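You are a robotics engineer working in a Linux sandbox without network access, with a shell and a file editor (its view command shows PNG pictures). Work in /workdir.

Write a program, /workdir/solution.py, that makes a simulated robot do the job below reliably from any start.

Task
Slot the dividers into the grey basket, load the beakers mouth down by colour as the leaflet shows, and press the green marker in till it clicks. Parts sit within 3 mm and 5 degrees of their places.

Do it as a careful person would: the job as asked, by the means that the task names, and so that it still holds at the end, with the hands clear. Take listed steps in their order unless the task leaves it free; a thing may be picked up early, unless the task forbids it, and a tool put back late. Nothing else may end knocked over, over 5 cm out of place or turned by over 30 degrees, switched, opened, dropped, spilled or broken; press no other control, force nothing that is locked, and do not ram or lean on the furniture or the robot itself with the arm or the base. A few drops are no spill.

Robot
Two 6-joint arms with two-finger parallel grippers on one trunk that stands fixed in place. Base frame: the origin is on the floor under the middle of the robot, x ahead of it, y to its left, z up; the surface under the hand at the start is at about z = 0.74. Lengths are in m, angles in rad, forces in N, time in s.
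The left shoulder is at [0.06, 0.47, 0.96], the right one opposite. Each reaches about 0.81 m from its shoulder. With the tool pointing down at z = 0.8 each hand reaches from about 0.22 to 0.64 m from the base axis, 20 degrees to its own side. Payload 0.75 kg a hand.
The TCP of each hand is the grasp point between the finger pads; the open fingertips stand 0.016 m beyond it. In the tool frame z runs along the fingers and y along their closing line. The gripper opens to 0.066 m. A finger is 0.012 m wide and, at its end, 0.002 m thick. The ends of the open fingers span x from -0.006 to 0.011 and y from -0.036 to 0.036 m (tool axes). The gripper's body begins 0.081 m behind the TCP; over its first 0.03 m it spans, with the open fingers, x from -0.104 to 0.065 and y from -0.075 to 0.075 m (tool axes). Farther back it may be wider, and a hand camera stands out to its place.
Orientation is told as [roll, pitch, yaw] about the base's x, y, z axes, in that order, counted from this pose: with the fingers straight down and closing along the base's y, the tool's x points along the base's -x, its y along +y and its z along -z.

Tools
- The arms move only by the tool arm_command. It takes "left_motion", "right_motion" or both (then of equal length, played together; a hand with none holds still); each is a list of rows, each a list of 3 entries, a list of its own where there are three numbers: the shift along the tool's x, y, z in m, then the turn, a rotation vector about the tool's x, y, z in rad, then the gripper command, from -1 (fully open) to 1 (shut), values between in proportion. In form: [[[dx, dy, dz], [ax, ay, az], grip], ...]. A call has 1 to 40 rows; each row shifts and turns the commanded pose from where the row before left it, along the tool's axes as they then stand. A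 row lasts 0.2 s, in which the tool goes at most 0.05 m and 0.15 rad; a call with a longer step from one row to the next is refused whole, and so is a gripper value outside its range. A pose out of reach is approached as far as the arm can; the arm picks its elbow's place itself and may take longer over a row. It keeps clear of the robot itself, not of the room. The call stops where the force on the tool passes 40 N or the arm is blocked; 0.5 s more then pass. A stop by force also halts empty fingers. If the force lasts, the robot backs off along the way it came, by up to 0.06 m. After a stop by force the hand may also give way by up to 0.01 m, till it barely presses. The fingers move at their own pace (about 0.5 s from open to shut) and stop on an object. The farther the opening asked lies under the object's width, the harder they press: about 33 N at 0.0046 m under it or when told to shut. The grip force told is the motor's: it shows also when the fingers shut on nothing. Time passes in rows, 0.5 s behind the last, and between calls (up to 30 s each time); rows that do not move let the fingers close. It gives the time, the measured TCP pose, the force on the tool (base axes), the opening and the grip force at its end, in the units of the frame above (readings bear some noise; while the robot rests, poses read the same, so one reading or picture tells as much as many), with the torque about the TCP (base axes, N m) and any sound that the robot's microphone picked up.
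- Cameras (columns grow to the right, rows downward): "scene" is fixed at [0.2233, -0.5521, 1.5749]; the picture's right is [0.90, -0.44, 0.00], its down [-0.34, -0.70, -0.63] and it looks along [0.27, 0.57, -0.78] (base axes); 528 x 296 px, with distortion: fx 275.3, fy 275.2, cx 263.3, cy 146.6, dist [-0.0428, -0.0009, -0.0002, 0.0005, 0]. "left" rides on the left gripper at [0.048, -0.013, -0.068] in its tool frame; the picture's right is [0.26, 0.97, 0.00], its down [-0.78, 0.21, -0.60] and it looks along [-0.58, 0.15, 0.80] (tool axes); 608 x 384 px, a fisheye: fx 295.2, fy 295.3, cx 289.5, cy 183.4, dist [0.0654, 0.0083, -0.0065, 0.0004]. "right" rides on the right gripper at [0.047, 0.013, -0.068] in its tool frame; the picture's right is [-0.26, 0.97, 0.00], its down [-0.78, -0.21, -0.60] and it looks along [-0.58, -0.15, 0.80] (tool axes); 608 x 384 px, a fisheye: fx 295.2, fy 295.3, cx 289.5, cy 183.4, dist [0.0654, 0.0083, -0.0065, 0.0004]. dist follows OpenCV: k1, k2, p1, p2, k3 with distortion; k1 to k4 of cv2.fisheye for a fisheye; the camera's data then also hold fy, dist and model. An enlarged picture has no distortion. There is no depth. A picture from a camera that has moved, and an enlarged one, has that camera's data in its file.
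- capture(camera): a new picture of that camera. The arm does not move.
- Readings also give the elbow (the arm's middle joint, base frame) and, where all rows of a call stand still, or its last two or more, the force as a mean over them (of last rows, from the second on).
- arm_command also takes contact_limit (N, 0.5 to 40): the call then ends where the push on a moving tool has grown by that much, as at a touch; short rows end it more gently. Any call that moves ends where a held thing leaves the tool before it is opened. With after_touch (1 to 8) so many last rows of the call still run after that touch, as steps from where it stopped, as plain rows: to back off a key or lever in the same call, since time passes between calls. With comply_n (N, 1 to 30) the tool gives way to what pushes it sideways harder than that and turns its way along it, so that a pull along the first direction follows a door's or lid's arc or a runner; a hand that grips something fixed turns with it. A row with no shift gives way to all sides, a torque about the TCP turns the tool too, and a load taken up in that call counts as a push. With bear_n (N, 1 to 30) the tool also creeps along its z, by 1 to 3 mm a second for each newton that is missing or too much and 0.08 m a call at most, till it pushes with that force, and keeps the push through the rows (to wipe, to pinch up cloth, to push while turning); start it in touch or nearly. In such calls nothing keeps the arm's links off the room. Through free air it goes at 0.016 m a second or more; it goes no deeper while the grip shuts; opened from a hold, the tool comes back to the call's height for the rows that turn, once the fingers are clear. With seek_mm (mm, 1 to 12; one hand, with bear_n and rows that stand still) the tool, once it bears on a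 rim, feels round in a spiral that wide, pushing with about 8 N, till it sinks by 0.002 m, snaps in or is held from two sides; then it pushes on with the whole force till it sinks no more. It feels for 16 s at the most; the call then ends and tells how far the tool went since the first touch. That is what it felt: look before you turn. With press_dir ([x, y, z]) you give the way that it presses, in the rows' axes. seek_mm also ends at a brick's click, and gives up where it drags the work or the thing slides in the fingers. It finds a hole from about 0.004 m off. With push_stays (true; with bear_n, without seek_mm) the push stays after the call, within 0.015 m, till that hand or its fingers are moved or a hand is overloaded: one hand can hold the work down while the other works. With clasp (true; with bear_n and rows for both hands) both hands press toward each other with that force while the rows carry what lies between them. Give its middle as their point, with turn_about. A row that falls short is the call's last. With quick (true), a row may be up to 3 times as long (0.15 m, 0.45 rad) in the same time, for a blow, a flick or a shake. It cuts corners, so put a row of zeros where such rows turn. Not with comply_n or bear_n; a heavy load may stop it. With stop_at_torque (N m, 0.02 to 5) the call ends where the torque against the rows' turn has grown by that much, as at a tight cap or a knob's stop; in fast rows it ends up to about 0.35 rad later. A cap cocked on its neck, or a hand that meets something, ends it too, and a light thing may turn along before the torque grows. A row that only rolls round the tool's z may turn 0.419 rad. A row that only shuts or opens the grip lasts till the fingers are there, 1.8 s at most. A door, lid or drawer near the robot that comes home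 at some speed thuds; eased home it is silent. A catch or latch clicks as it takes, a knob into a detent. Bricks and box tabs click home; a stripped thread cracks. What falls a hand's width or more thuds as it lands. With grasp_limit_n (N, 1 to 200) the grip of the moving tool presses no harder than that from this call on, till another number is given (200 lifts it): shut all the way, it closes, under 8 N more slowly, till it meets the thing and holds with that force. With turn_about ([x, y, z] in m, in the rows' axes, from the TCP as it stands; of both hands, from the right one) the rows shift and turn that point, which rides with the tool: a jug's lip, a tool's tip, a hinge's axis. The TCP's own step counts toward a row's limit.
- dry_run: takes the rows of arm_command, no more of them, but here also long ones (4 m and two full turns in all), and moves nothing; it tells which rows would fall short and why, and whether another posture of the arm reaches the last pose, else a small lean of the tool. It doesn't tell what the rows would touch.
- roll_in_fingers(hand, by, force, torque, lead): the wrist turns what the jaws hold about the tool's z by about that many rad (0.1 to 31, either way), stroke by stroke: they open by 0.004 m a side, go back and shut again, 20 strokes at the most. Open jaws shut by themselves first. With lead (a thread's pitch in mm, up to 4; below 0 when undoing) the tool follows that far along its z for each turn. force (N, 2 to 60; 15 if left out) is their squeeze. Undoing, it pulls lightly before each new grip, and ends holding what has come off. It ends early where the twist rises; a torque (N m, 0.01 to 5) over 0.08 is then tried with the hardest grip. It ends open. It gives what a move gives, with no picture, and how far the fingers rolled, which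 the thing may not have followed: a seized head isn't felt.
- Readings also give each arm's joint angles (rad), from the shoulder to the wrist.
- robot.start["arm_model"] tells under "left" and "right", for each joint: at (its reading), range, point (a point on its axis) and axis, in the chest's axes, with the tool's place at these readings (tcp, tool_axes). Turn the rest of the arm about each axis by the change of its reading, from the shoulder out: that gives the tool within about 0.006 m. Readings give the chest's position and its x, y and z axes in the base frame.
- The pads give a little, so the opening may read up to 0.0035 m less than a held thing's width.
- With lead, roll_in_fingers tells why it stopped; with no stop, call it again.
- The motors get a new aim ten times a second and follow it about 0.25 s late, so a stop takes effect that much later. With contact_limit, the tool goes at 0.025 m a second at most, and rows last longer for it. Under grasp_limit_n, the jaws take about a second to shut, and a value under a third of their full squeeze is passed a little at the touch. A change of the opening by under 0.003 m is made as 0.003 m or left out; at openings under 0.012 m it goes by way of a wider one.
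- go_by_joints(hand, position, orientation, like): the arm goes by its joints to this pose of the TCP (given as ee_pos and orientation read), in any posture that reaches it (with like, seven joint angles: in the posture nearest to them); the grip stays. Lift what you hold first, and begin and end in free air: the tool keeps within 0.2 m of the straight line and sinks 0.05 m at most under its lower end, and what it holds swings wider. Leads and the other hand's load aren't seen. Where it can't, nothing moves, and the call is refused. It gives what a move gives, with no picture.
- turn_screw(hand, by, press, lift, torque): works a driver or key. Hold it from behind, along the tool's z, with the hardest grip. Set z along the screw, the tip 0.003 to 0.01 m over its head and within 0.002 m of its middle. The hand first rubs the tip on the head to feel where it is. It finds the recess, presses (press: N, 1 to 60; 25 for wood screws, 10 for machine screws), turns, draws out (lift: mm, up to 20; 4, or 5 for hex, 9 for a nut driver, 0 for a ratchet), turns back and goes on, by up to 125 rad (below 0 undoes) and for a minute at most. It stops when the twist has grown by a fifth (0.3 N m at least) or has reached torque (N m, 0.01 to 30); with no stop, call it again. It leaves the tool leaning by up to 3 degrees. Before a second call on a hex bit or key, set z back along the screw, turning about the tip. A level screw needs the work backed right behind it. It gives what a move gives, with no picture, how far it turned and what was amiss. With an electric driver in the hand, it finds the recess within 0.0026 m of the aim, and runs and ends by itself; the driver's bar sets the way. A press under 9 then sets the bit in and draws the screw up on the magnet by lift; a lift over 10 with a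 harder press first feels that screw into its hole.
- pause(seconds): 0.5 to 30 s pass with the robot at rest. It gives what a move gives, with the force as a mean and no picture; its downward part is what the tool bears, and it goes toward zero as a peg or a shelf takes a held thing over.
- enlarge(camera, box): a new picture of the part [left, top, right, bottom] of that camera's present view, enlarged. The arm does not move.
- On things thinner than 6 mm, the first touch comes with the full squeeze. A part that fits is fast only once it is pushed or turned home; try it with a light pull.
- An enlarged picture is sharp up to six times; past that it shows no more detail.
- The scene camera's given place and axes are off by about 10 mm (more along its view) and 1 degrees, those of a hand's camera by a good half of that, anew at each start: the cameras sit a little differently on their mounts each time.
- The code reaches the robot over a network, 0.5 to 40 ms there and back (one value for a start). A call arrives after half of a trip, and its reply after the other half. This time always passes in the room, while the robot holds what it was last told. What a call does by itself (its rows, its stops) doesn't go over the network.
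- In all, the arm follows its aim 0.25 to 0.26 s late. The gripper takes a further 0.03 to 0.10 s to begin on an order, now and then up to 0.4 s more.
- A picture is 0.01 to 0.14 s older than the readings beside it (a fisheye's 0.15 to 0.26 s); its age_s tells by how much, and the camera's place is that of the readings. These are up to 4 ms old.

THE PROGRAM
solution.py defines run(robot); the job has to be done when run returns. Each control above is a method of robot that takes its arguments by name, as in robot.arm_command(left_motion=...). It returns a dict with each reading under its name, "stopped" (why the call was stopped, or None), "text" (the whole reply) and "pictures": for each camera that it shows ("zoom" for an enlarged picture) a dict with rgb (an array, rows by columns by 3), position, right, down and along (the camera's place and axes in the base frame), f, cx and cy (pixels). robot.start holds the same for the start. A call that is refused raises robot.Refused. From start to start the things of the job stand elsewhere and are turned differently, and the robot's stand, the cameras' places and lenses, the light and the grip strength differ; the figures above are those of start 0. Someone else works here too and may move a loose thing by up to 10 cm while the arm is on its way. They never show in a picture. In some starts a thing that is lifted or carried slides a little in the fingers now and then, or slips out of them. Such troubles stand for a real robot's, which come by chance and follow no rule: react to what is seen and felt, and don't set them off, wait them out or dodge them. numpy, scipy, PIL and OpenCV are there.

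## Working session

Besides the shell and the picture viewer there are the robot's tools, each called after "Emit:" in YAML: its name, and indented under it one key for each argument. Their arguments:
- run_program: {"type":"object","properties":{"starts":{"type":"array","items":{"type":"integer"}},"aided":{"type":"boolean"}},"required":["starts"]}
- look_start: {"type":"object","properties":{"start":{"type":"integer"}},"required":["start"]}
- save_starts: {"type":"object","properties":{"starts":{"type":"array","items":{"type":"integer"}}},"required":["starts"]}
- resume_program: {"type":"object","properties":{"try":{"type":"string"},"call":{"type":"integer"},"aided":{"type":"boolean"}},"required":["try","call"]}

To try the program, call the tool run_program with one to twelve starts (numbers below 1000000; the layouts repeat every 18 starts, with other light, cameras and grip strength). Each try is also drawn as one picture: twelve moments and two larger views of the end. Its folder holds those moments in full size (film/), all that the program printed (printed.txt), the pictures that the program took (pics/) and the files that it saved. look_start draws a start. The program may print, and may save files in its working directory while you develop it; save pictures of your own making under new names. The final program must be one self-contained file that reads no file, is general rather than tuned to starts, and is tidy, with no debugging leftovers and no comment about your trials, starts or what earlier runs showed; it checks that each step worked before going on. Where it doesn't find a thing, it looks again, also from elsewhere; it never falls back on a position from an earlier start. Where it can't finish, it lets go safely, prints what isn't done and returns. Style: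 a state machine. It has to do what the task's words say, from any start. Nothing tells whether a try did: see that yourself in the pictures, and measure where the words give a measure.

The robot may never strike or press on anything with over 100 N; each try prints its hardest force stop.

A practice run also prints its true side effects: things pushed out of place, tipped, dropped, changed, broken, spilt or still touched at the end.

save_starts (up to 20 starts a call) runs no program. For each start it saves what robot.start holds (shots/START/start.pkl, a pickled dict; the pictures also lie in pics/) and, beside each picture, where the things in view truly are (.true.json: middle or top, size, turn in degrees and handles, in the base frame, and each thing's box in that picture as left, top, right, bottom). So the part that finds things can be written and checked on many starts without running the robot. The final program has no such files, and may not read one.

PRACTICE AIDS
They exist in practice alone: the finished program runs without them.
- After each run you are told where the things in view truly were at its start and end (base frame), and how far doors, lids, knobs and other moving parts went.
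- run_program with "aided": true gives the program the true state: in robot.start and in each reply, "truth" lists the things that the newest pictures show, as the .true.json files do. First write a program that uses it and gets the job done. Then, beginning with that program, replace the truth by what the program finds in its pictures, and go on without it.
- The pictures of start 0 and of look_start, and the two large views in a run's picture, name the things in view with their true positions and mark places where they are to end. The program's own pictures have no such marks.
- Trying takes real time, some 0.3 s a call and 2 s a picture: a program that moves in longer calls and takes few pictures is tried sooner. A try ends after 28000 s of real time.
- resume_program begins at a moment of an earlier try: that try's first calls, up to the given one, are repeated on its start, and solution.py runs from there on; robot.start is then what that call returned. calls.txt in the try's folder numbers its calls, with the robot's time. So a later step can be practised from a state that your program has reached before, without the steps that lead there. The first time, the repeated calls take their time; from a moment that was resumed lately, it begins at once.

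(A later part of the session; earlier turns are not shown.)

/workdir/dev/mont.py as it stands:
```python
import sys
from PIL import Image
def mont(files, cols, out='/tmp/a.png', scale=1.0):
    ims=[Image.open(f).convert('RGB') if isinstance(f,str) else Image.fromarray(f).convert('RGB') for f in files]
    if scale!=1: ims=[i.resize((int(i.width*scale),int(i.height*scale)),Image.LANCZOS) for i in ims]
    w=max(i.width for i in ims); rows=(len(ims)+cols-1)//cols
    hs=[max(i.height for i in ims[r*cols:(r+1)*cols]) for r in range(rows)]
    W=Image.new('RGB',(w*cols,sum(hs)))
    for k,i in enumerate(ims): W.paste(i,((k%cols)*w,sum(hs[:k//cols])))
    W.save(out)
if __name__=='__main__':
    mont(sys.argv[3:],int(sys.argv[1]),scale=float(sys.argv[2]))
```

```bash
cd /workdir; cat src/p6*.py
```

```text
# ----------------------------------------------------------------------------------------------
# Looking at the table
# ----------------------------------------------------------------------------------------------

SAFE_HEIGHT = 0.96
BEAKER_COLOURS = ('blue', 'yellow', 'red')

# Ways to look at a point: the camera's distance, the hand's yaw against the point's bearing, and its tilt.
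VANTAGES = np.array(list(itertools.product(np.arange(0.16, 0.5, 0.02), np.arange(-12, 13) * 0.15, np.arange(-3, 11) * 0.1)))
CALIBRATION_VANTAGES = ((0.36, 0, 0), (0.30, 0.7, 0.2), (0.27, 1.5, 0), (0.32, 0, 0.45), (0.28, -1.4, 0.1), (0.26, -0.7, 0),
                        (0.32, 0.3, 0.2), (0.32, -1.0, 0.3), (0.34, 1.1, 0.3))
SCAN_SPOTS = np.array([(x, y, TABLE + 0.04) for y in (-0.29, -0.08, 0.14, 0.34, 0.54) for x in (0.37, 0.57)])


class Scene:
    """The two arms, and what their cameras have found on the table."""

    def __init__(self, robot):
        self.sounds = []
        self.arms = self.left, self.right = [Arm(robot, side, self.sounds) for side in ('left', 'right')]
        self.basket, self.basket_home, self.stand, self.things = Basket(np.eye(4)), None, None, []
        self.front, self.trodden = None, []

    @property
    def parts(self):
        return [self.basket] + self.things + [self.stand] * (self.stand is not None)

    def named(self, name):
        return [part for part in self.things if part.name == name]

    def other(self, arm):
        return self.right if arm is self.left else self.left

    def nearer_arm(self, point):
        return self.left if point[1] > 0 else self.right

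    def is_held(self, part):
        return any(arm.load is part for arm in self.arms)

    def over_basket(self, point):
        x, y, _ = apply(inverse(self.basket.T), point)
        return abs(x) < BASKET_HALF[0] and BOSS[0, 1] * (abs(x) < BOSS[1, 0]) - BASKET_HALF[1] * (abs(x) >= BOSS[1, 0]) < y < BASKET_HALF[1]

    def in_basket(self, part):
        return part in self.things and not self.is_held(part) and self.over_basket(part.place)

    def on_stand(self, part):
        return (self.stand is not None and isinstance(part, Divider) and not self.is_held(part)
                and self.stand.clearance(part.place) < 0.005)

    def occupant(self, T, other_than=None):
        """The beaker or marker that leaves no room for a beaker at the pose T, if there is one."""
        return next((part for part in self.things if isinstance(part, Round) and part is not other_than
                     and np.linalg.norm((part.place - T[:3, 3])[:2]) < 0.03 + part.radius(0)), None)

    def inset(self, points):
        """How far points lie behind the table's front edge."""
        return apply(inverse(self.front), points)[..., 0]

    def shift_base(self, base, T):
        """Gives the basket or the stand a new pose; what it bears goes along."""
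        for part in list(filter(self.in_basket if base is self.basket else self.on_stand, self.things)):
            part.T = T @ inverse(base.T) @ part.T
        base.T = T

    # -- Moving about ---------------------------------------------------------------------------

    def rise(self, arm):
        if arm.tool[2, 3] < SAFE_HEIGHT - 0.012:
            arm.hoist(arm.tool, SAFE_HEIGHT - arm.tool[2, 3], 0.016)

    def apart(self, arm, poses):
        """The room that an arm would leave to the other one at each of some poses."""
        other = self.other(arm)
        balls = arm.chain.bulk(poses)[..., None, :] - other.chain.bulk(other.tool)
        return np.linalg.norm(balls, axis=-1).min((-1, -2)) - 0.09

    def travel(self, arm, T, height=0.0):
        """Goes to some height above the pose T, by way of the safe height unless it is nearly there."""
        goal = arm.above(T, height)
        miss = arm.miss(goal)
        if np.hypot(*miss[:2]) < 0.025 and np.linalg.norm(miss[3:]) < 0.3:
            return arm.line(goal)
        self.rise(arm)
        arm.swing(arm.above(T, max(height, SAFE_HEIGHT - T[2, 3])))
        if goal[2, 3] < SAFE_HEIGHT - 0.003:
            arm.hoist(T, height, 0.016)

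    def park(self, arm):
        """Takes an arm out of the way; the other one goes first if it bars the way."""
        if np.linalg.norm(arm.miss(arm.rest)[:3]) > 0.04:
            if self.apart(arm, arm.arc(arm.rest)).min() < 0.03:
                self.travel(self.other(arm), self.other(arm).rest)
            self.travel(arm, arm.rest)

    def vantages(self, arm, target):
        """The tool's poses for all ways to look at a point, and which of them are in reach and clear of everything."""
        distance, yaw, tilt = VANTAGES.T
        x, y, _ = target - arm.chain.shoulder
        R = rot(np.outer(yaw + np.arctan2(y, x), UP)) @ rot(np.outer(tilt, [0, -1, 0])) @ TOOL_DOWN
        sight = unit(arm.mount[:3, 2] - 0.3 * arm.mount[:3, 1])
        poses = np.tile(np.eye(4), (len(R), 1, 1))
        poses[:, :3, :3], poses[:, :3, 3] = R, target - distance[:, None] * (R @ sight) - R @ arm.mount[:3, 3]
        free = (poses[:, 2, 3] > 0.90) & (poses[:, 0, 3] < 0.6) & (self.apart(arm, poses) > 0.07)
        return poses, free & (arm.chain.slack(poses) > 0.008)

    def take_vantage(self, arm, poses, costs):
        """Goes to the best of some poses to which the way is free, and opens the fingers if they are empty."""
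        if not arm.load and arm.grip > -1:
            self.rise(arm)
            arm.grip = -1.0
        for k in np.argsort(costs)[:np.isfinite(costs).sum()]:
            if self.apart(arm, arm.arc(poses[k])).min() > 0.05:
                return self.travel(arm, poses[k])
        raise Trouble(f'the {arm.side} arm has no place to look from')

    def aim(self, arm, target, distance, yaw=0.0, tilt=0.0):
        """Points the camera at a target, as nearly in the given way as can be."""
        poses, possible = self.vantages(arm, target)
        costs = (((VANTAGES - [distance, yaw, tilt]) / [0.05, 0.4, 0.2]) ** 2).sum(1)
        self.take_vantage(arm, poses, np.where(possible, costs, np.inf))

    def aim_across(self, arm, plate, slant):
        """Points the camera at the face of an upright plate, from some angle above the level."""
        poses, possible = self.vantages(arm, plate[:3, 3])
        eyes = unit(apply(inverse(plate), (poses @ arm.mount)[:, :3, 3]))
        distance, yaw, _ = VANTAGES.T
        costs = ((eyes[:, 0] / 0.3) ** 2 + ((np.arcsin(eyes[:, 2]) - slant) / 0.15) ** 2 + ((distance - 0.28) / 0.1) ** 2
                 + 0.3 * yaw ** 2)
        self.take_vantage(arm, poses, np.where(possible, costs, np.inf))

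    def look(self, arm, points=None):
        """A picture from a hand's camera with both hands masked."""
        view, other = arm.look(points), self.other(arm)
        into = inverse(view.pose) @ other.tool
        block_fingers(view, inverse(into), other.gap)
        view.block(view.outline(apply(into, np.vstack([HAND_BODY, HAND_BODY[::3] - 0.12 * UP]))))
        return view

    # -- Calibration ----------------------------------------------------------------------------

    def find_mount(self, arm):
        """Fits the camera's mount to the open fingers, against several backgrounds if need be."""
        fits = []
        arm.set_gap(OPEN_GAP)
        for yaw, height in ((0, 0.07), (0.9, 0.03), (-0.9, 0.03), (1.8, 0.09), (-1.8, 0.09)):
            self.travel(arm, tool_pose(arm.chain.shoulder + [0.34, 0, height], yaw, 0.2))
            view = arm.look()
            view.blocked[:] = 0
            fits.append(fit_mount(view, arm.told_mount, arm.gap))
            if sum(fit.match > 0.88 for fit in fits) >= 2:
                break
        best, second = sorted(fits, key=lambda fit: -fit.match)[:2]
        say('mount', arm.side, np.array([f.match for f in fits]))
        if best.match < 0.6:
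            raise Trouble(f'the {arm.side} camera does not show its fingers')
        arm.mount = arm.finger_mount = inverse(between(best.T, second.T, 0.5 * (second.match > 0.8)))

    def search_basket(self, arm):
        """Looks for the basket round its last pose; gives the view that shows it and the fit."""
        for x, y, yaw in ((0, 0, 0), (0, 0.1, 0.5), (0, -0.1, -0.5), (0.08, 0, -0.9), (-0.1, 0, 0.9)):
            self.aim(arm, self.basket.place + [x, y, 0], 0.38, yaw)
            view = self.look(arm)
            fit = self.hunt_basket(view)
            if Basket.good(fit):
                return view, fit
        raise Trouble('the basket is not to be seen')

    def hunt_basket(self, view):
        """Fits the basket, with what it holds, wherever a view shows it; it is taken to be less than half turned round."""
        before, fits = self.basket.T, []
        for T in [before] + Basket.candidates(view):
            self.shift_base(self.basket, T if (inverse(before) @ T)[0, 0] > 0 else T @ HALF_TURN)
            T, load = inverse(view.pose) @ self.basket.T, list(filter(self.in_basket, self.things))
            fits += [self.basket.fit(view, T, load, 0.024, 0.05), self.basket.fit_by_grid(view, T)]
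        fit = best_fit(fit for fit in fits if fit.count >= Basket.least_count)
        if 0.45 < fit.match < 0.75:
            self.shift_base(self.basket, view.pose @ fit.T)
            closer = self.look(view.arm, self.basket.corners(0.01))
            fit = best_fit([fit, self.basket.fit(closer, fit.T, list(filter(self.in_basket, self.things)), 0.008)])
        self.shift_base(self.basket, before)
        say('hunt basket', '%.2f %d' % (fit.match, fit.count), ['%.2f %d' % (fit.match, fit.count) for fit in fits])
        return fit

    def calibrate_arm(self, arm, calibration, count):
        """Views the basket from several postures; gives the evidence that its boss is where it is thought to be."""
        evidence, missed = [], 0
        for vantage in CALIBRATION_VANTAGES:
            self.basket.T = calibration.basket
            self.aim(arm, self.basket.place, *vantage)
            view = self.look(arm)
            fit = self.basket.fit(view, inverse(view.pose) @ self.basket.T, [], *calibration.doubt(view))
            if fit.match < 0.78:
                fit = best_fit([fit, self.hunt_basket(view)])
            say('calibrate', arm.side, '%.2f %d surprise %.1f' % (fit.match, fit.count, calibration.surprise(view, fit)))
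            if Basket.good(fit) and calibration.surprise(view, fit) < 8:
                calibration.add(view, fit)
                evidence.append(self.basket.boss_evidence(view, fit.T, []))
            else:
                missed += 1
            if len(evidence) == count:
                self.park(arm)
                return sum(evidence)
            if missed == 3:
                break
        raise Trouble(f'the {arm.side} arm could not be calibrated on the basket')

    def calibrate(self):
        """Calibrates both arms on the basket, which must stay where it is meanwhile."""
        self.basket = Basket(flat_pose(0.46, 0.08, 0))
        for arm in self.arms:
            self.park(arm)
        for arm in self.arms:
            if arm.finger_mount is arm.told_mount:
                self.find_mount(arm)
        view, fit = self.search_basket(self.left)
        calibration = Calibration(self.arms, view.pose @ fit.T)
        calibration.add(view, fit)
        evidence = sum(self.calibrate_arm(arm, calibration, count) for arm, count in ((self.left, 6), (self.right, 6), (self.left, 1)))
        if abs(evidence) < 1:
            raise Trouble('the basket\'s boss is not to be seen')
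        self.basket_home = calibration.basket if evidence > 0 else calibration.basket @ HALF_TURN
        self.basket = Basket(self.basket_home)
        self.basket.body += self.basket.boss

    def find_front(self):
        """Finds the table's front edge; failing that, the table is trusted no nearer than the basket stands."""
        lines = np.array([flat_pose(x, 0, yaw) for x in np.arange(0.1, 0.4, 0.004) for yaw in np.arange(-20, 21) * 0.01])
        lengths = np.zeros(len(lines))
        for looks, (yaw, arm) in enumerate(itertools.product((0.6, 0.0, -0.6), self.arms), 1):
            side = np.sign(arm.chain.shoulder[1])
            self.park(self.other(arm))
            self.aim(arm, np.array([0.29, 0.06 + 0.14 * side, TABLE]), 0.36, side * yaw)
            lengths += brink_lengths(self.look(arm), lines)
            say('front', lines[lengths.argmax(), 0, 3], yaw_of(lines[lengths.argmax()]), lengths.max())
            if looks > 1 and lengths.max() > 0.4:
                self.front = lines[lengths.argmax()]
                return
        self.front = flat_pose(self.basket.corners()[:, 0].min(), 0, 0)

    # -- Keeping track --------------------------------------------------------------------------

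    def sight_basket(self, view, trust=1.0):
        """Fits the basket near its pose, and then takes the basket's word for the view's pose.

        The basket's pose takes up the share trust of a small difference; a large one needs a full view.
        """
        start = inverse(view.pose) @ self.basket.T
        fit = self.basket.fit(view, start, self.parts, 0.003, 0.004)
        say('  basket', view.arm.side, '%.2f %d' % (fit.match, fit.count), pose_vector(inverse(start) @ fit.T) * 1e3)
        if fit.count and fit.match < 0.72:
            closer = self.look(view.arm, self.basket.corners())
            near, far = (self.basket.fit(closer, start, self.parts, doubt, 0.004) for doubt in (0.003, 0.02))
            fit = far if far.match > near.match + 0.12 else near
            say('  basket', view.arm.side, '%.2f %d' % (fit.match, fit.count), pose_vector(inverse(start) @ fit.T) * 1e3, 'closer')
        T = levelled(view.pose @ fit.T)
        moved = np.linalg.norm(apply(T, self.basket.rim) - apply(self.basket.T, self.basket.rim), axis=1).max() > 0.005
        if fit.count * (fit.match - 0.5) < 12 or (moved and not Basket.good(fit)):
            return False
        self.shift_base(self.basket, T if moved else between(self.basket.T, T, trust))
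        view.pose, view.height_doubt = self.basket.T @ inverse(fit.T), 0.0007
        return True

    def find_basket(self, arm):
        """Finds the basket again with a free hand, wherever it has got to."""
        self.park(self.other(arm))
        self.aim(arm, self.basket.place, 0.32)
        view = self.look(arm)
        if not self.sight_basket(view):
            view, fit = self.search_basket(arm)
            T = levelled(view.pose @ fit.T)
            self.basket_home = T @ inverse(self.basket.T) @ self.basket_home
            self.shift_base(self.basket, T)
            self.sight_basket(view)
        return view

    def stand_has_moved(self, view):
        """Whether a view misses the stand's outline where it should show enough of it."""
        fit = self.stand.locate(view, self.parts, 0.004)[1]
        say('  stand %.2f %d' % (fit.match, fit.count), pose_vector(inverse(self.stand.T) @ view.pose @ fit.T) * 1e3)
        return fit.match < 0.45 and len(self.stand.visible(view, fit.T, self.parts)) >= 12

    def sight(self, view, part, reach=0.006, lenience=0.0):
        """Fits a part that rests near its pose, and tells whether it is there."""
        before = part.T
        if part.toppled:
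            fit = part.refine(view, inverse(view.pose) @ before, self.parts, [0.002] * 3 + [0.02, 0.02, 0.005], reach)
            part.T = view.pose @ fit.T
        else:
            T, fit = part.locate(view, self.parts, reach, *part.play, view.height_doubt)
            part.T = flat_pose(*apply(T, part.pinch)[:2], yaw_of(T), before[2, 3])
        there = part.good(fit, lenience) and part.coloured(view, self.parts)[1] > 0.6
        say('  sight', part.name, '%.2f %d' % (fit.match, fit.count), np.array(part.coloured(view, self.parts)), pose_vector(inverse(before) @ part.T) * 1e3, there)
        note('part', part.name, before, part.T, view.pose)
        if not there:
            part.T = before
        return there

    def sight_load(self, view, arm, free):
        """Fits the part in a hand, and corrects the hold by those of its shifts and turns that the view is trusted with."""
        part = arm.load
        T, fit = part.locate_held(view, self.parts, 0.0006)
        seen = arm.camera @ fit.T if view.arm is arm else T
        change = pose_vector(about(-part.pinch, inverse(part.T) @ seen))
        say('  held', view.arm.side, '%.2f %d' % (fit.match, fit.count), change * 1e3)
        note('part', part.name, part.T, T, view.pose)
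        if part.good(fit):
            arm.bear(part, part.T @ about(part.pinch, small_pose(change * free)))
        return part.good(fit)

    def review(self, view):
        """Forgets the beakers and the marker where a view shows that they are gone, and takes in those that are new."""
        for part in list(self.things):
            if isinstance(part, Round) and not self.is_held(part) and not part.fixed and view.overlooks(part.place):
                seen, share = part.coloured(view, self.parts)
                if seen > 0.6 and share < 0.6 and not self.sight(view, part, 0.012):
                    say('gone', part.name, part.place * 1e3)
                    self.things.remove(part)
        found = [Beaker(colour, T) for colour in BEAKER_COLOURS for T in Beaker(colour, np.eye(4)).candidates(view, TABLE, 4)]
        if not self.named('green marker'):
            marker = Marker(self.basket.T @ shift(SOCKET + MARKER_STROKE * UP))
            if self.sight_in_socket(view, marker) is not None:
                self.things.append(marker)
            else:
                found += map(Marker, marker.candidates(view, TABLE + BLOCK_HEIGHT, 2))
        for part in sorted(found, key=lambda part: np.linalg.norm(part.place - view.pose[:3, 3])):
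            known = self.named(part.name)
            if not view.overlooks(part.place) or any(other.clearance(part.place + part.middle) < 0.01 for other in known):
                continue
            if self.over_basket(part.place):
                part.T = shift(FLOOR * UP) @ part.T
            if self.sight(view, part, 0.012):
                self.take_in(part)

    def take_in(self, part):
        """Notes a part that has been found; what was thought to be in its place is not."""
        say('found', part.name, part.place * 1e3)
        self.trodden.append(part.place)
        self.things = [other for other in self.things if self.is_held(other) or self.in_basket(other)
                       or other.clearance(apply(part.T, part.middle)) > 0.008] + [part]

    def examine(self, beaker, arm):
        """Measures a beaker from above, from several places if need be, and forgets it if it is not there."""
        for arm, yaw in ((arm, 0), (self.other(arm), 0), (arm, 0.8)):
            self.park(self.other(arm))
            self.aim(arm, apply(beaker.T, beaker.middle), 0.26, yaw, -0.2)
            view = self.look(arm)
            if self.in_basket(beaker) and not self.sight_basket(view, 0.5):
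                view = self.find_basket(arm)
                continue
            self.review(view)
            if beaker not in self.things or self.sight(view, beaker):
                return view
        self.things.remove(beaker)
        return view

    def sight_in_socket(self, view, marker):
        """How far the marker's middle is from its seat, in the basket's axes, or None if a view does not show it there."""
        seat = inverse(view.pose) @ self.basket.T @ shift(SOCKET)
        fits = [marker.refine(view, seat @ shift(height * UP), self.parts, [0.0006, 0.0006, 0.004, 0.04, 0.04, 0.02], 0.003)
                for height in (0, MARKER_STROKE)]
        fit = best_fit(fits)
        offset = apply(inverse(seat) @ fit.T, marker.middle) - marker.middle
        say('  socket %.2f %d' % (fit.match, fit.count), offset * 1e3)
        note('part', marker.name, view.pose @ fit.T, view.pose @ fit.T, view.pose)
        return offset if marker.good(fit) and np.hypot(*offset[:2]) < 0.004 else None

    def forget_stand(self):
        self.things, self.stand = [part for part in self.things if not self.on_stand(part)], None

    def read_stand(self, arm, near):
        """Looks at the stand from above, and at which divider is in which of its clips."""
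        self.park(self.other(arm))
        for yaw in (0, 0.8, -0.8):
            self.aim(arm, near, 0.36, yaw, -0.2)
            view = self.look(arm)
            stand, match = Stand.find(view)
            say('read stand %.2f' % match, stand and [part.colour for part in stand.stock(view)])
            if match > 0.84:
                self.forget_stand()
                self.stand, stock = stand, stand.stock(view)
                self.things += [part for part in stock if part.colour == 'black'
                                or part.good(part.locate(view, stock, 0.002, *part.play)[1])]
            if not stand or not self.lacks_dividers():
                return
            near = stand.place

    def lacks_dividers(self):
        return any('divider' in name for name in self.lacking())

    def lacking(self):
        """The names of the parts of which too few are known."""
        names = [seat.name for seat in SEATS]
        return [name for name in dict.fromkeys(names) if len(self.named(name)) < names.count(name)]

    def study_stray(self, view, colour):
        """If a view shows a stray patch of a colour, looks at it from three sides and takes in the beaker that fits it."""
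        beaker, sights = Beaker(colour, np.eye(4)), []
        patch = beaker.stray_patch(view, self.parts)
        if patch is None:
            return
        near = view.ground(patch.mean(0), TABLE + RIM / 2)
        arm = self.nearer_arm(near)
        self.park(self.other(arm))
        for yaw in (1.1, 0, -1.1):
            self.aim(arm, near, 0.28, yaw)
            view = self.look(arm)
            patch = beaker.stray_patch(view, self.parts)
            if patch is not None and np.linalg.norm(view.ground(patch.mean(0), near[2]) - near) < 0.08:
                sights.append((view, patch))
        if len(sights) < 2:
            return
        beaker.T, match = beaker.locate_fallen(sights, self.parts)
        say('stray', colour, '%.2f lean %.2f' % (match, lean_of(beaker.T)), apply(beaker.T, beaker.middle) * 1e3)
        note('part', beaker.name, beaker.T, beaker.T, sights[-1][0].pose)
        if not beaker.toppled:
            beaker.T = levelled(beaker.T, TABLE + FLOOR * self.over_basket(beaker.place))
        if match > 0.6 and (beaker.toppled or self.sight(sights[1][0], beaker)):
            self.take_in(beaker)

    def scan(self, near, yaw):
        """Looks over the table, beginning near a point, until all parts are found. Later scans also heed fallen beakers."""
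        spots, stand_read, again = list(SCAN_SPOTS), False, bool(self.trodden)
        if again:
            spots.append(near)
        while spots and self.lacking():
            near = spots.pop(np.argmin([np.linalg.norm(spot - near) for spot in spots]))
            arm = self.nearer_arm(near)
            self.park(self.other(arm))
            self.aim(arm, near, 0.36, yaw)
            view = self.look(arm)
            for colour in BEAKER_COLOURS:
                if again and colour + ' beaker' in self.lacking():
                    self.study_stray(view, colour)
            self.review(view)
            if self.lacks_dividers() and not stand_read:
                stand, match = Stand.find(view)
                say('stand %.2f' % match)
                if match > 0.6:
                    self.read_stand(self.left, stand.place)
                    stand_read = self.stand is not None
```

```bash
cd /workdir; sed -n 1,200p src/p3*.py
```

```text
# ----------------------------------------------------------------------------------------------
# The parts
# ----------------------------------------------------------------------------------------------

def boxes_hide(boxes, points, eye):
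    """Which points have one of the boxes between them and the eye."""
    hidden = np.zeros(len(points), bool)
    way = eye - points + 1e-12
    for low, high in boxes:
        a, b = (low + 3e-4 - points) / way, (high - 3e-4 - points) / way
        near, far = np.minimum(a, b).max(1), np.maximum(a, b).min(1)
        hidden |= (near < far) & (far > 0) & (near < 1)
    return hidden


def box_distance(box, points):
    return np.max(np.maximum(box[0] - points, points - box[1]), -1)


class Part:
    """A thing on the table: its pose T in the base frame, its looks and the room that it takes."""

    faint, enough, spacing, colour = 0.025, 0.2, 0, None
    unfinished = fixed = toppled = False
    settings = 0
    least_match, least_count, overreach = 0.6, 60, 0.003

    def __init__(self, name, T):
        self.name, self.T = name, T

    place = property(lambda self: self.T[:3, 3])

    @classmethod
    def good(cls, fit, lenience=0.0):
        return fit.match > cls.least_match - lenience and fit.count >= cls.least_count

    def corners(self, margin=0.0):
        """Corners of a box round the part, in the base frame."""
        boxes = np.array(self.boxes)
        return apply(self.T, box_corners([boxes[:, 0].min(0) - margin, boxes[:, 1].max(0) + margin]))

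    def image(self, view):
        return view.grey

    def hides(self, points, eye):
        return boxes_hide(self.boxes, points, eye)

    def clearance(self, points):
        """How far points of the base frame stay from the part."""
        local = apply(inverse(self.T), points)
        return np.min([box_distance(box, local) for box in self.boxes], 0)

    def visible(self, view, T, others, edges=None):
        """The edges that a view shows if the part's pose in the camera's frame is T."""
        eye = inverse(T)[:3, 3]
        edges = self.edges(eye) if edges is None else edges
        edges = edges[((unit(eye - edges.point) * edges.face).sum(1) > 0.08) | ~edges.face.any(1)]
        edges = edges[view.usable(view.project(apply(T, edges.point)))]
        if self.spacing:
            placed = edges.moved(T)
            length = np.linalg.norm(view.project(placed.point + self.spacing * placed.along) - view.project(placed.point), axis=1)
            edges = edges[(edges.point @ [711.3, 1013.7, 1309.1]) % 1 < length / 2.5]
        for other in others:
            if other is not self:
                into = inverse(other.T) @ view.pose
                edges = edges[~self.lost_to(other, edges.moved(into @ T), into[:3, 3])]
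        return edges

    def lost_to(self, other, edges, eye):
        """Which edges, given in another part's frame, that part hides, or lies behind in the same colour."""
        lost = other.hides(edges.point, eye)
        if self.colour and other.colour == self.colour:
            lost |= other.hides(edges.point, edges.point + 3 * (edges.point - eye))
        return lost

    def probe(self, view, others, points):
        """The pixels of those of some points on the part that a view shows."""
        points = apply(self.T, points)
        for other in others:
            if other is not self:
                points = points[~other.hides(apply(inverse(other.T), points), (inverse(other.T) @ view.pose)[:3, 3])]
        uv = view.pixels_of(points)
        return uv[view.usable(uv)]

    def scale(self, view, T):
        """Pixels a metre at the part."""
        return view.focal[0] / np.linalg.norm(apply(T, self.middle))

    def refine(self, view, T, others, sigma, doubt=0.002):
        """Fits the part near the pose T in the camera's frame."""
        least = max(1.2, view.focal[0] / 500)
        spans = np.geomspace(np.clip(doubt * self.scale(view, T), 2 * least, 25), least, 5)
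        return fit_edges(view, lambda T: self.visible(view, T, others), T, sigma, spans, self.image(view),
                         self.faint, self.enough)

    def search(self, view, T, others, moves, step, count=1):
        """The best of the poses T @ move, which lie about a step apart."""
        edges = self.visible(view, T, others)
        if len(edges) < 8:
            return [T]
        blur = np.clip(0.6 * step * self.scale(view, T), 1, 8)
        scores = search_edges(view, edges[::1 + len(edges) // 400], T, moves, blur, self.image(view), self.enough)
        return [T @ move for move in best_apart(moves, scores, count, 4 * step)]

    def locate(self, view, others, reach, swing=0.0, lean=0.004, lift=0.0007):
        """Fits the part as it stands, within some reach and turn of its pose. Gives its pose and the fit."""
        T, step = inverse(view.pose) @ self.T, max(0.0012, reach / 10)
        moves = level_moves(reach, step, swing, step / 0.1)
        fits = [self.refine(view, start, others, [0.003, 0.003, lift, lean, 0.004, 0.02], 1.5 * step)
                for start in [T] + self.search(view, T, others, moves, step, 2)]
        fit = max(fits, key=lambda fit: fit.match + 0.02 * (fit is fits[0]))
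        return view.pose @ fit.T, fit

    def locate_held(self, view, others, across):
        """Fits the part as it may have slid and turned between the pads; across is the doubt along their closing line."""
        T, ticks, to_pinch = inverse(view.pose) @ self.T, np.arange(-7, 8), np.eye(6)
        to_pinch[:3, 3:] = np.cross(np.eye(3), self.pinch).T
        prior = to_pinch.T @ sureness(0.005, across, 0.005, 0.008, 0.08, 0.003) @ to_pinch
        fits = [self.refine(view, T, others, prior, 0.0025)]
        for step, tip_step in ((0.0018, self.tip_step), (0.003, 2.5 * self.tip_step)):
            moves = np.array([shift(step * x, 0, step * z) @ about(self.pinch, pose(rot([0, tip_step * tip, 0])))
                              for x, z, tip in itertools.product(ticks, ticks, ticks)])
            fits += [self.refine(view, start, others, prior, 1.4 * step) for start in self.search(view, T, others, moves, step, 2)]
            fit = max(fits, key=lambda fit: fit.match + 0.03 * (fit is fits[0]))
            if fit.match > self.least_match + 0.1:
                break
        return view.pose @ fit.T, fit

    def share(self, view, T, others, edges=None):
        """How many edges a view could show of the part at the pose T, and the share that it does show."""
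        edges = self.visible(view, T, others, edges)
        if not len(edges):
            return 0, 0.0
        uv, normal, signed = edge_frames(view, edges, T)
        near = max(1, view.focal[0] / 400)
        offset, strength = find_steps(self.image(view), uv, normal, signed, 2 * near, self.enough)
        return len(edges), np.mean((np.abs(offset) < near) & (strength > 1.5 * self.faint))


class Basket(Part):
    """The body's edges leave out the boss, so that they fit from both ends."""

    middle, width, opening, squeeze = RIM / 2 * UP, WALL, 0.024, 200
    least_match, least_count = 0.66, 100
    rim = box_corners([[*-BASKET_HALF, RIM], [*BASKET_HALF, RIM]])[::2]

    def __init__(self, T):
        super().__init__('basket', T)
        self.body, self.boss, self.boxes = Edges(), Edges(), [BOSS]
        for i, j in itertools.product(range(-6, 7), repeat=2):
            self.body.rectangle([*(GRID_PITCH * [i, j]), FLOOR], [GRID_HOLE[0] / 2, 0, 0], [0, GRID_HOLE[1] / 2, 0],
                                1, UP, 1, 0.2)
        for axis, sign in itertools.product((0, 1), (-1, 1)):
            self._add_wall(axis, sign * np.eye(3)[axis], np.eye(3)[1 - axis])
        self.boss.arc(SOCKET_RADIUS, 0, np.arange(16) * np.pi / 8, 1)
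        self.boss = self.boss.moved(shift(SOCKET))
        (x, y0, _), (_, y1, _) = BOSS
        for a, b in (((x, y0 + 0.003), (x, y1 - 0.003)), ((-x, y0 + 0.003), (-x, y1 - 0.003)),
                     ((x + 0.003, y0), (-x - 0.003, y0))):
            self.boss.line([*a, RIM], [*b, RIM], 0.003)

    def _add_wall(self, axis, out, along):
        outer, half, pitch = BASKET_HALF[axis], BASKET_HALF[1 - axis], CELL_PITCH[1 - axis]
        inner, top = outer - WALL, RIM * UP
        for a, b in ((-half, -0.016), (0.016, half)) if axis else ((-half, half),):
            self.body.line(out * outer + along * a + top, out * outer + along * b + top, 0.005)
        self.body.line(out * inner - along * (half - WALL) + top, out * inner + along * (half - WALL) + top, 0.005)
        for cell, k in itertools.product((-1, 1) if axis else (-1, 0, 1), (-1, 0, 1)):
            for depth, face in ((inner, -out), (outer, out)):
                self.body.rectangle(out * depth + along * (cell * pitch + k * 0.014) + 0.0273 * UP,
                                    along * 0.004, 0.0133 * UP, 0.009, face, weight=0.6)
        for groove, k in itertools.product((-0.5, 0.5), (-0.0077, -0.0027, 0.0027, 0.0077)):
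            foot = out * (inner - 0.005) + along * (groove * pitch + k)
            self.body.line(foot + 0.01 * UP, foot + 0.045 * UP, 0.009, -out, weight=0.6)
        corners = np.array([out * inner - along * half, out * outer + along * half + top])
        self.boxes.append(np.array([corners.min(0), corners.max(0)]))

    def edges(self, eye):
        return self.body[~self.hides(self.body.point, eye)]

    def fit(self, view, T, others, doubt=0.003, tilt=0.01):
        """Fits the basket near the pose T in the camera's frame, which may be off by doubt and tilt."""
        def shape(T):
            edges = self.visible(view, T, others)
            return edges[view.colours.vivid[tuple(np.int32(view.project(apply(T, edges.point)) + 0.5).T[::-1])] < 0.5]

        def outline(T):
            edges = shape(T)
            return edges[edges.weight >= 1]

        edges = outline(T) if doubt > 0.012 else shape(T)
        if len(edges) < 30:
            return Fit(T)
        scale, step = self.scale(view, T), max(0.0015, doubt / 8)
        moves = level_moves(doubt, step, min(4 * doubt, 0.1), step / 0.11)
        scores = search_edges(view, edges[::1 + len(edges) // 400], T, moves, max(1.0, 0.6 * step * scale))
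        sigma = [doubt + 0.002] * 3 + [tilt, tilt, tilt + 2 * doubt]
        fits = []
        for move in best_apart(moves, scores, 1 if doubt < 0.005 else 3, 0.006):
            start = T @ move
```

```bash
cd /workdir; grep -n "BEAKER_PROFILE =\|^WALL\|BASKET_HALF =\|^BOSS\|CELL_PITCH =\|^PINCH\|^FINGERTIP\|^SOCKET\|MARKER_" src/p1*.py src/p3*.py | head -20; sed -n '/^class Divider/,/^class Stand/p' src/p3*.py | grep -n "class \|opening\|boxes\|tilts\|pinch" ; cat dev/lib.py | head -40; cat dev/t_pm.py
```

```text
src/p1_geometry.py:22:BASKET_HALF = np.array([0.1175, 0.110])
src/p1_geometry.py:23:WALL = 0.007
src/p1_geometry.py:28:CELL_PITCH = np.array([0.075, 0.070])
src/p1_geometry.py:29:BOSS = np.array([[-0.015, -0.136, 0.0], [0.015, -0.110, RIM]])
src/p1_geometry.py:30:SOCKET = np.array([0.0, -0.123, RIM])
src/p1_geometry.py:31:SOCKET_RADIUS = 0.00475
src/p1_geometry.py:43:BEAKER_PROFILE = ((0.02845, 0.0), (0.0256, 0.056), (0.0238, 0.072), (0.02265, 0.0865), (0.0216, 0.088))
src/p1_geometry.py:46:MARKER_STROKE = 0.006
src/p1_geometry.py:50:PINCH = np.array([0.0015, 0.0, 0.011])
src/p1_geometry.py:51:FINGERTIP = np.array([0.002, 0.0, 0.0155])
1:class Divider(Part):
5:    pinch, width, opening, squeeze, tip_step = 0.035 * UP, DIVIDER_THICKNESS, 0.026, 200, 0.02
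6:    turns, tilts = np.array([0, np.pi]), np.arange(-8, 15) * 0.05
13:        self.boxes = [np.array([[-self.half, -thick, 0], [self.half, thick, height]])]
59:class Round(Part):
66:    turns, tilts = np.arange(32) * np.pi / 16, np.arange(19) * 0.05
74:        self.boxes = [np.array([[-1, -1, 0], [1, 1, 0]]) * self.radius(0) + np.outer([0, self.height], UP)]
75:        self.width = 2 * self.radius(self.pinch[2])
136:class Beaker(Round):
139:    pinch, squeeze, feet, overreach = 0.072 * UP, 20, np.zeros((1, 3)), 0.012
147:    opening = property(lambda self: OPEN_GAP if self.toppled else 0.062)
201:class Marker(Round):
202:    pinch, opening, squeeze, tilts = 0.0105 * UP, 0.028, 200, np.arange(-13, 16) * 0.05
import sys, pickle, glob, time
sys.path.insert(0,'/workdir/dev')
for _f in sorted(glob.glob('/workdir/src/p*.py')): exec(compile(open(_f).read(), _f, 'exec'))
from mont import mont
np.set_printoptions(precision=2,suppress=True,linewidth=170)
def load(run): return pickle.load(open(glob.glob(f'/workdir/runs/{run}/log.pkl')[0],'rb'))
def rpose(r,h): return pose(Rotation.from_euler('xyz', r[h + '_orientation']).as_matrix() @ TOOL_DOWN, r[h + '_ee_pos'])
def true_basket(t):
    T=flat_pose(*t['centre'][:2],np.radians(t['yaw'])); return T@shift(0,0.013,0)
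def draw(view, edges, T, im=None, col=(0,255,0), s=1):
    if im is None:
        im=view.rgb.copy(); im[view.blocked>0]=im[view.blocked>0]*0.7+np.array([40,0,40])
        if s!=1: im=cv2.resize(im,None,fx=s,fy=s,interpolation=cv2.INTER_CUBIC)
    uv=view.project(apply(T,edges.point))
    for u in uv[view.inside(uv,1)]:
        u=np.round((u+0.5)*s-0.5).astype(int); im[u[1],u[0]]=col
        if s>1: im[u[1]:u[1]+2,u[0]:u[0]+2]=col
    return im
CAMERA_MOUNT = {'left': pose(rot([-0.54395, -0.4188, 1.26416]), [0.0474, -0.0126, -0.0678]),
                'right': pose(rot([-0.44819, -0.5825, 1.75955]), [0.0474, 0.0126, -0.0678])}
def last(s='*'): return sorted(glob.glob(f'/workdir/runs/*_start{s}'))[-1].split('/')[-1]
def view_of(e):
    p=dict(e[3]); p['rgb']=cv2.imdecode(p['rgb'],1); v=View(p); v.pose=e[4]['pose']; v.info=e[4]; block_fingers(v,e[4]['mount'],e[4]['gap']); return v
def fits_of(log):
    out=[];v=None
    for e in log:
        if e[0]=='view': v=e
        if e[0]=='note' and e[1]=='part': out.append((v,)+e[2:])
    return out
def make(name,T):
    return Divider(name.split()[0],T) if 'divider' in name else Marker(T) if 'marker' in name else Beaker(name.split()[0],T)
def bright(im,g=0.6): return np.uint8(255*(im/255.)**g)
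import os
def say(*a):
    if os.environ.get('V'): print(*a)
def note(*a): pass
# press stances for the final basket poses of logged runs
from lib import *
import os; os.environ['V']='1'
class A:
    holds=False; mishaps=[]
    def __init__(s,st,side): s.side=side; s.chain=Chain(st['arm_model'][side],np.array(st['chest position']))
class Sc(Scene):
    def __init__(s): s.stand=None; s.things=[]
for d in sum((sorted(glob.glob(f'/workdir/runs/{r}*')) for r in sys.argv[1:]),[]):
    log=pickle.load(open(d+'/log.pkl','rb')); st=[e for e in log if e[0]=='start'][0][1]
    e=[e for e in log if e[0]=='view'][-1]; sc=Sc(); sc.arms=sc.left,sc.right=A(st,'left'),A(st,'right'); sc.basket=Basket(e[4]['parts'][0][1])
    sc.things=[Beaker('red',sc.basket.T@s.T) for s in SEATS if 'beaker' in s.name]
    print(d[-7:],apply(sc.basket.T,SOCKET),end=' '); m=Planner(sc).press_move(Marker(np.eye(4)))
    T=m.grasp; P=apply(T,[[0.002,0.002,0.0155],[0.002,-0.002,0.0155]]); 
print(P*1e3)
```

```bash
cd /workdir; sed -n 150,345p src/p4*.py
```

```text
class Arm:
    """Moves a hand to true poses, allowing for the joints' offsets and friction."""

    def __init__(self, robot, side, sounds):
        start = robot.start
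        self.robot, self.side, self.sounds = robot, side, sounds
        self.chain = Chain(start['arm_model'][side], np.array(start['chest position']))
        self.rest = tool_pose(self.chain.shoulder + [0.3, 0, 0.04], 0, 0)
        self.offsets, self.grip = np.zeros(6), -1.0
        self.load, self.hold, self.mishaps = None, None, []
        self._take(start)
        self.lens = View(start['pictures'][side])
        self.mount = self.finger_mount = self.told_mount = inverse(self.tool) @ self.lens.pose
        self.command = self.q.copy()
        self.friction = Friction()

    tool = property(lambda self: self.chain.tool(self.q + self.offsets))
    camera = property(lambda self: self.tool @ self.mount)
    gap = property(lambda self: self.reply[self.side + '_finger_gap'])
    holds = property(lambda self: self.load is not None and self.gap > max(0.0012, self.load.width - 0.008))

    def _take(self, reply):
        self.reply = reply
        R = Rotation.from_euler('xyz', reply[self.side + '_orientation']).as_matrix() @ TOOL_DOWN
        rough = np.array(reply[self.side + '_joint angles'])[Chain.USED]
        self.q = self.chain.solve(pose(R, reply[self.side + '_ee_pos']), rough)[0]
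        if reply.get('heard'):
            self.sounds += reply['heard'].split(', ')
        if self.load:
            self.load.T = self.tool @ self.hold

    def _check_load(self):
        if self.load and not self.holds:
            raise Slipped(f'the {self.load.name} has left the {self.side} hand')

    def _send(self, rows, **options):
        self._take(self.robot.arm_command(**{self.side + '_motion': rows}, **options))
        note('lag', self.side, self.q, self.command, self.reply[self.side + '_ft_force'], self.reply[self.side + '_wrist_torque'])
        stopped = bool(self.reply['stopped']) or 'short by' in self.reply['text']
        if stopped:
            self.command = self.q + self.friction.lag(0)
            self.friction.loosen(1)
        self._check_load()
        return not stopped

    def _joint_path(self, path):
        q, angles = self.q + self.offsets, []
        for T in path:
            q, miss = self.chain.solve(T, q)
            angles.append(self.chain.within_limits(q - self.offsets))
            if miss > 0.003 or np.abs(angles[-1] + self.offsets - q).max() > 0.03:
                raise Trouble(f'a pose is out of the {self.side} arm\'s reach')
        return angles

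    def follow(self, path, free=True, rest=1, **options):
        """Leads the tool through true poses, one a row, and tells whether it got through them all.

        Free moves, which touch nothing, also teach the arm how far its joints lag.
        """
        angles = self._joint_path(path)
        rows, last = [], self.chain.tool(self.command)
        way, farthest, turning = np.zeros(6), self.q, self.q
        for q in angles:
            moving = (np.abs(q - farthest) > 7e-4) | ((q - farthest) * way > 0)
            turning = np.where(moving & (np.sign(q - farthest) != way), farthest, turning)
            way, farthest = np.where(moving, np.sign(q - farthest), way), np.where(moving, q, farthest)
            self.command = self.chain.within_limits(q + self.friction.lag(way))
            T = self.chain.tool(self.command)
            rows += self._rows(inverse(last) @ T)
            last = T
        rows += self._rows(np.eye(4)) * rest
        self.friction.loosen(np.abs(angles[-1] - self.q)[:3].max())
        for first in range(0, len(rows), 40):
            if not self._send(rows[first:first + 40], **options):
                return False
        if free:
            self.friction.learn(self.command - self.q, way, (self.q - turning) * way > 0.0015)
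        return True

    def _rows(self, step):
        way, turn = step[:3, 3], rotvec(step)
        count = int(max(np.linalg.norm(way) / 0.049, np.linalg.norm(turn) / 0.148)) + 1
        return [[(rot(-turn * i / count) @ way / count).tolist(), (turn / count).tolist(), float(self.grip)]
                for i in range(count)]

    def _go(self, path, **options):
        if not self.follow(path, **options):
            raise Trouble(f'the {self.side} arm was stopped on its way')

    def line(self, goal, step=0.012, **options):
        """Goes straight to a pose."""
        start = self.tool
        way, angles = goal[:3, 3] - start[:3, 3], rotvec(goal @ inverse(start))
        count = int(max(np.linalg.norm(way) / step, np.linalg.norm(angles) / (5 * step))) + 1
        self._go([between(start, goal, k / count) for k in range(1, count + 1)], **options)

    def hoist(self, T, height, step=0.012, **options):
        """Goes straight up or down to some height above the pose T, leaning only where the reach demands it."""
        now = self.tool[2, 3] - T[2, 3]
        self._go([self.above(T, h) for h in np.linspace(now, height, int(abs(height - now) / step) + 2)[1:]], **options)

    def shrug(self):
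        """Lifts the hand by the shoulder joint alone, which works from any posture."""
        self.follow([self.chain.tool(self.q + self.offsets - [0, angle, 0, 0, 0, 0]) for angle in np.arange(1, 9) * 0.03])

    def arc(self, goal, step=0.04):
        """A path to a pose that leads round the shoulder without dipping, and starts and ends gently."""
        start = self.tool
        a, b = self.chain.to_polar(start), self.chain.to_polar(goal)
        change, length = b - a, np.linalg.norm(goal[:3, 3] - start[:3, 3])
        angle = max(np.linalg.norm(change[3:5]), abs(change[5] + change[0]), abs(change[5]))
        count, path = int(max(length / step, angle / (3.2 * step))) + 2, []
        for s in 0.5 - 0.5 * np.cos(np.arange(1, count) / count * np.pi):
            polar = a + s * change
            polar[2] += max(0, start[2, 3] + s * (goal[2, 3] - start[2, 3]) - self.chain.from_polar(polar)[2, 3])
            polar[1] = min(polar[1], np.sqrt(WRIST_REACH ** 2 - polar[2] ** 2))
            path.append(self.chain.from_polar(polar))
        return np.array(path + [goal])

    def swing(self, goal):
        self._go(self.arc(goal))

    def above(self, T, height):
        """The pose T, raised by some height and leant in if it would be out of reach there."""
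        raised = shift(0, 0, height) @ T
        return self.chain.lean_in(raised, raised[:3, 3] - 0.05 * UP)

    def miss(self, goal, point=PINCH):
        """How far the tool is from a pose: the shift of a point in its frame and the turn, in the base's axes."""
        return np.r_[apply(goal, point) - apply(self.tool, point), rotvec(goal @ inverse(self.tool))]

    def _jacobian(self, point):
        tool, J = self.chain.jacobian(self.q + self.offsets)
        J[:3] += np.cross(J[3:].T, tool[:3, :3] @ point).T
        return J

    def settle(self, goal, points=(PINCH,), level=0.0008, height=0.002, tries=7):
        """Corrects the tool's pose in free air, sparing the joints, until some points in its frame are at their goals."""
        weight = np.array([0.0002, 0.0002, 0.0008, 0.008, 0.008, 0.005] * len(points)) ** -2
        for attempt in range(tries + 1):
            errors = np.array([self.miss(goal, point) for point in points])
            worst = max(np.hypot(*errors.T[:2]).max() / level, np.abs(errors[:, 2]).max() / height,
                        np.linalg.norm(errors[0, 3:]) / 0.02)
            there = worst < 1 + max(0, attempt - 3) / 5
            if there or attempt == tries:
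                say('  settle', attempt, errors[:, :3].ravel() * 1e3)
                return there
            J = np.vstack([self._jacobian(point) for point in points])
            change = np.linalg.solve(J.T @ (J * weight[:, None]) + np.eye(6) / 0.015 ** 2, J.T @ (weight * errors.ravel()))
            self.follow([self.chain.tool(self.chain.within_limits(self.q + change) + self.offsets)])

    def lower(self, goal, point=PINCH, step=0.007, most=0.008, steer=0.0):
        """Sinks straight to a pose in short steps, pressing lightly at most; each step takes back a share steer of the drift."""
        extra, aside = 0.0, np.zeros(2)
        for _ in range(40):
            miss = self.miss(goal, point)
            wanted, aside = max(-miss[2] - step, 0), np.clip(aside + steer * miss[:2], -0.003, 0.003)
            if miss[2] > -0.001 or extra > most or not self.follow([shift(*aside, wanted - extra) @ goal], free=False):
                break
            extra = max(extra + np.clip(0.6 * (-self.miss(goal, point)[2] - wanted), -0.002, 0.003), -0.002)

    def push(self, goal, force, point=PINCH, rows=4):
        """Bears straight down with a force at the pose goal, by leading each joint as far as it will yield."""
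        strain = self._jacobian(point)[2] * -force / JOINT_STIFFNESS
        lag = self.friction.lag(np.tanh(strain / Friction.BAND))
        target = self.chain.within_limits(self._joint_path([goal])[0] + strain + lag)
        poses = [self.chain.tool(self.command + s * (target - self.command)) for s in np.linspace(0, 1, rows + 1)]
        self.command = target
        return self._send(sum((self._rows(inverse(a) @ b) for a, b in zip(poses, poses[1:])), []) + self._rows(np.eye(4)))

    def relax(self):
        """Takes the strain out of the joints, so that the hand stays where it is when it lets go."""
        self.push(self.tool, 0.0, rows=2)

    def wait(self, seconds=0.5):
        self._take(self.robot.pause(seconds=seconds))

    def set_gap(self, gap, squeeze=200):
        self.grip, self.load = float(np.clip(1 - 2 * gap / OPEN_GAP, -1, 1)), None
        self._send(self._rows(np.eye(4)), grasp_limit_n=squeeze)

    def bear(self, part, T):
        """Notes that the fingers hold a part, which is at the pose T now."""
        self.load, self.hold, part.T = part, inverse(self.tool) @ T, T

    def frame(self, points):
        """The box of this hand's picture that holds some points, or None if enlarging would not pay."""
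        uv, size = self.lens.project(apply(inverse(self.camera), points)), self.lens.size
        low, high = np.clip(uv.min(0) - 12, 0, size), np.clip(uv.max(0) + 12, 0, size)
        half = np.minimum(np.maximum((high - low) / 2, max(52, 0.3 * np.max(high - low))), size / 2)
        middle = np.clip((low + high) / 2, half, size - half)
        return np.int32(np.r_[middle - half, middle + half]).tolist() if half.max() < 190 else None

    def look(self, points=None):
```

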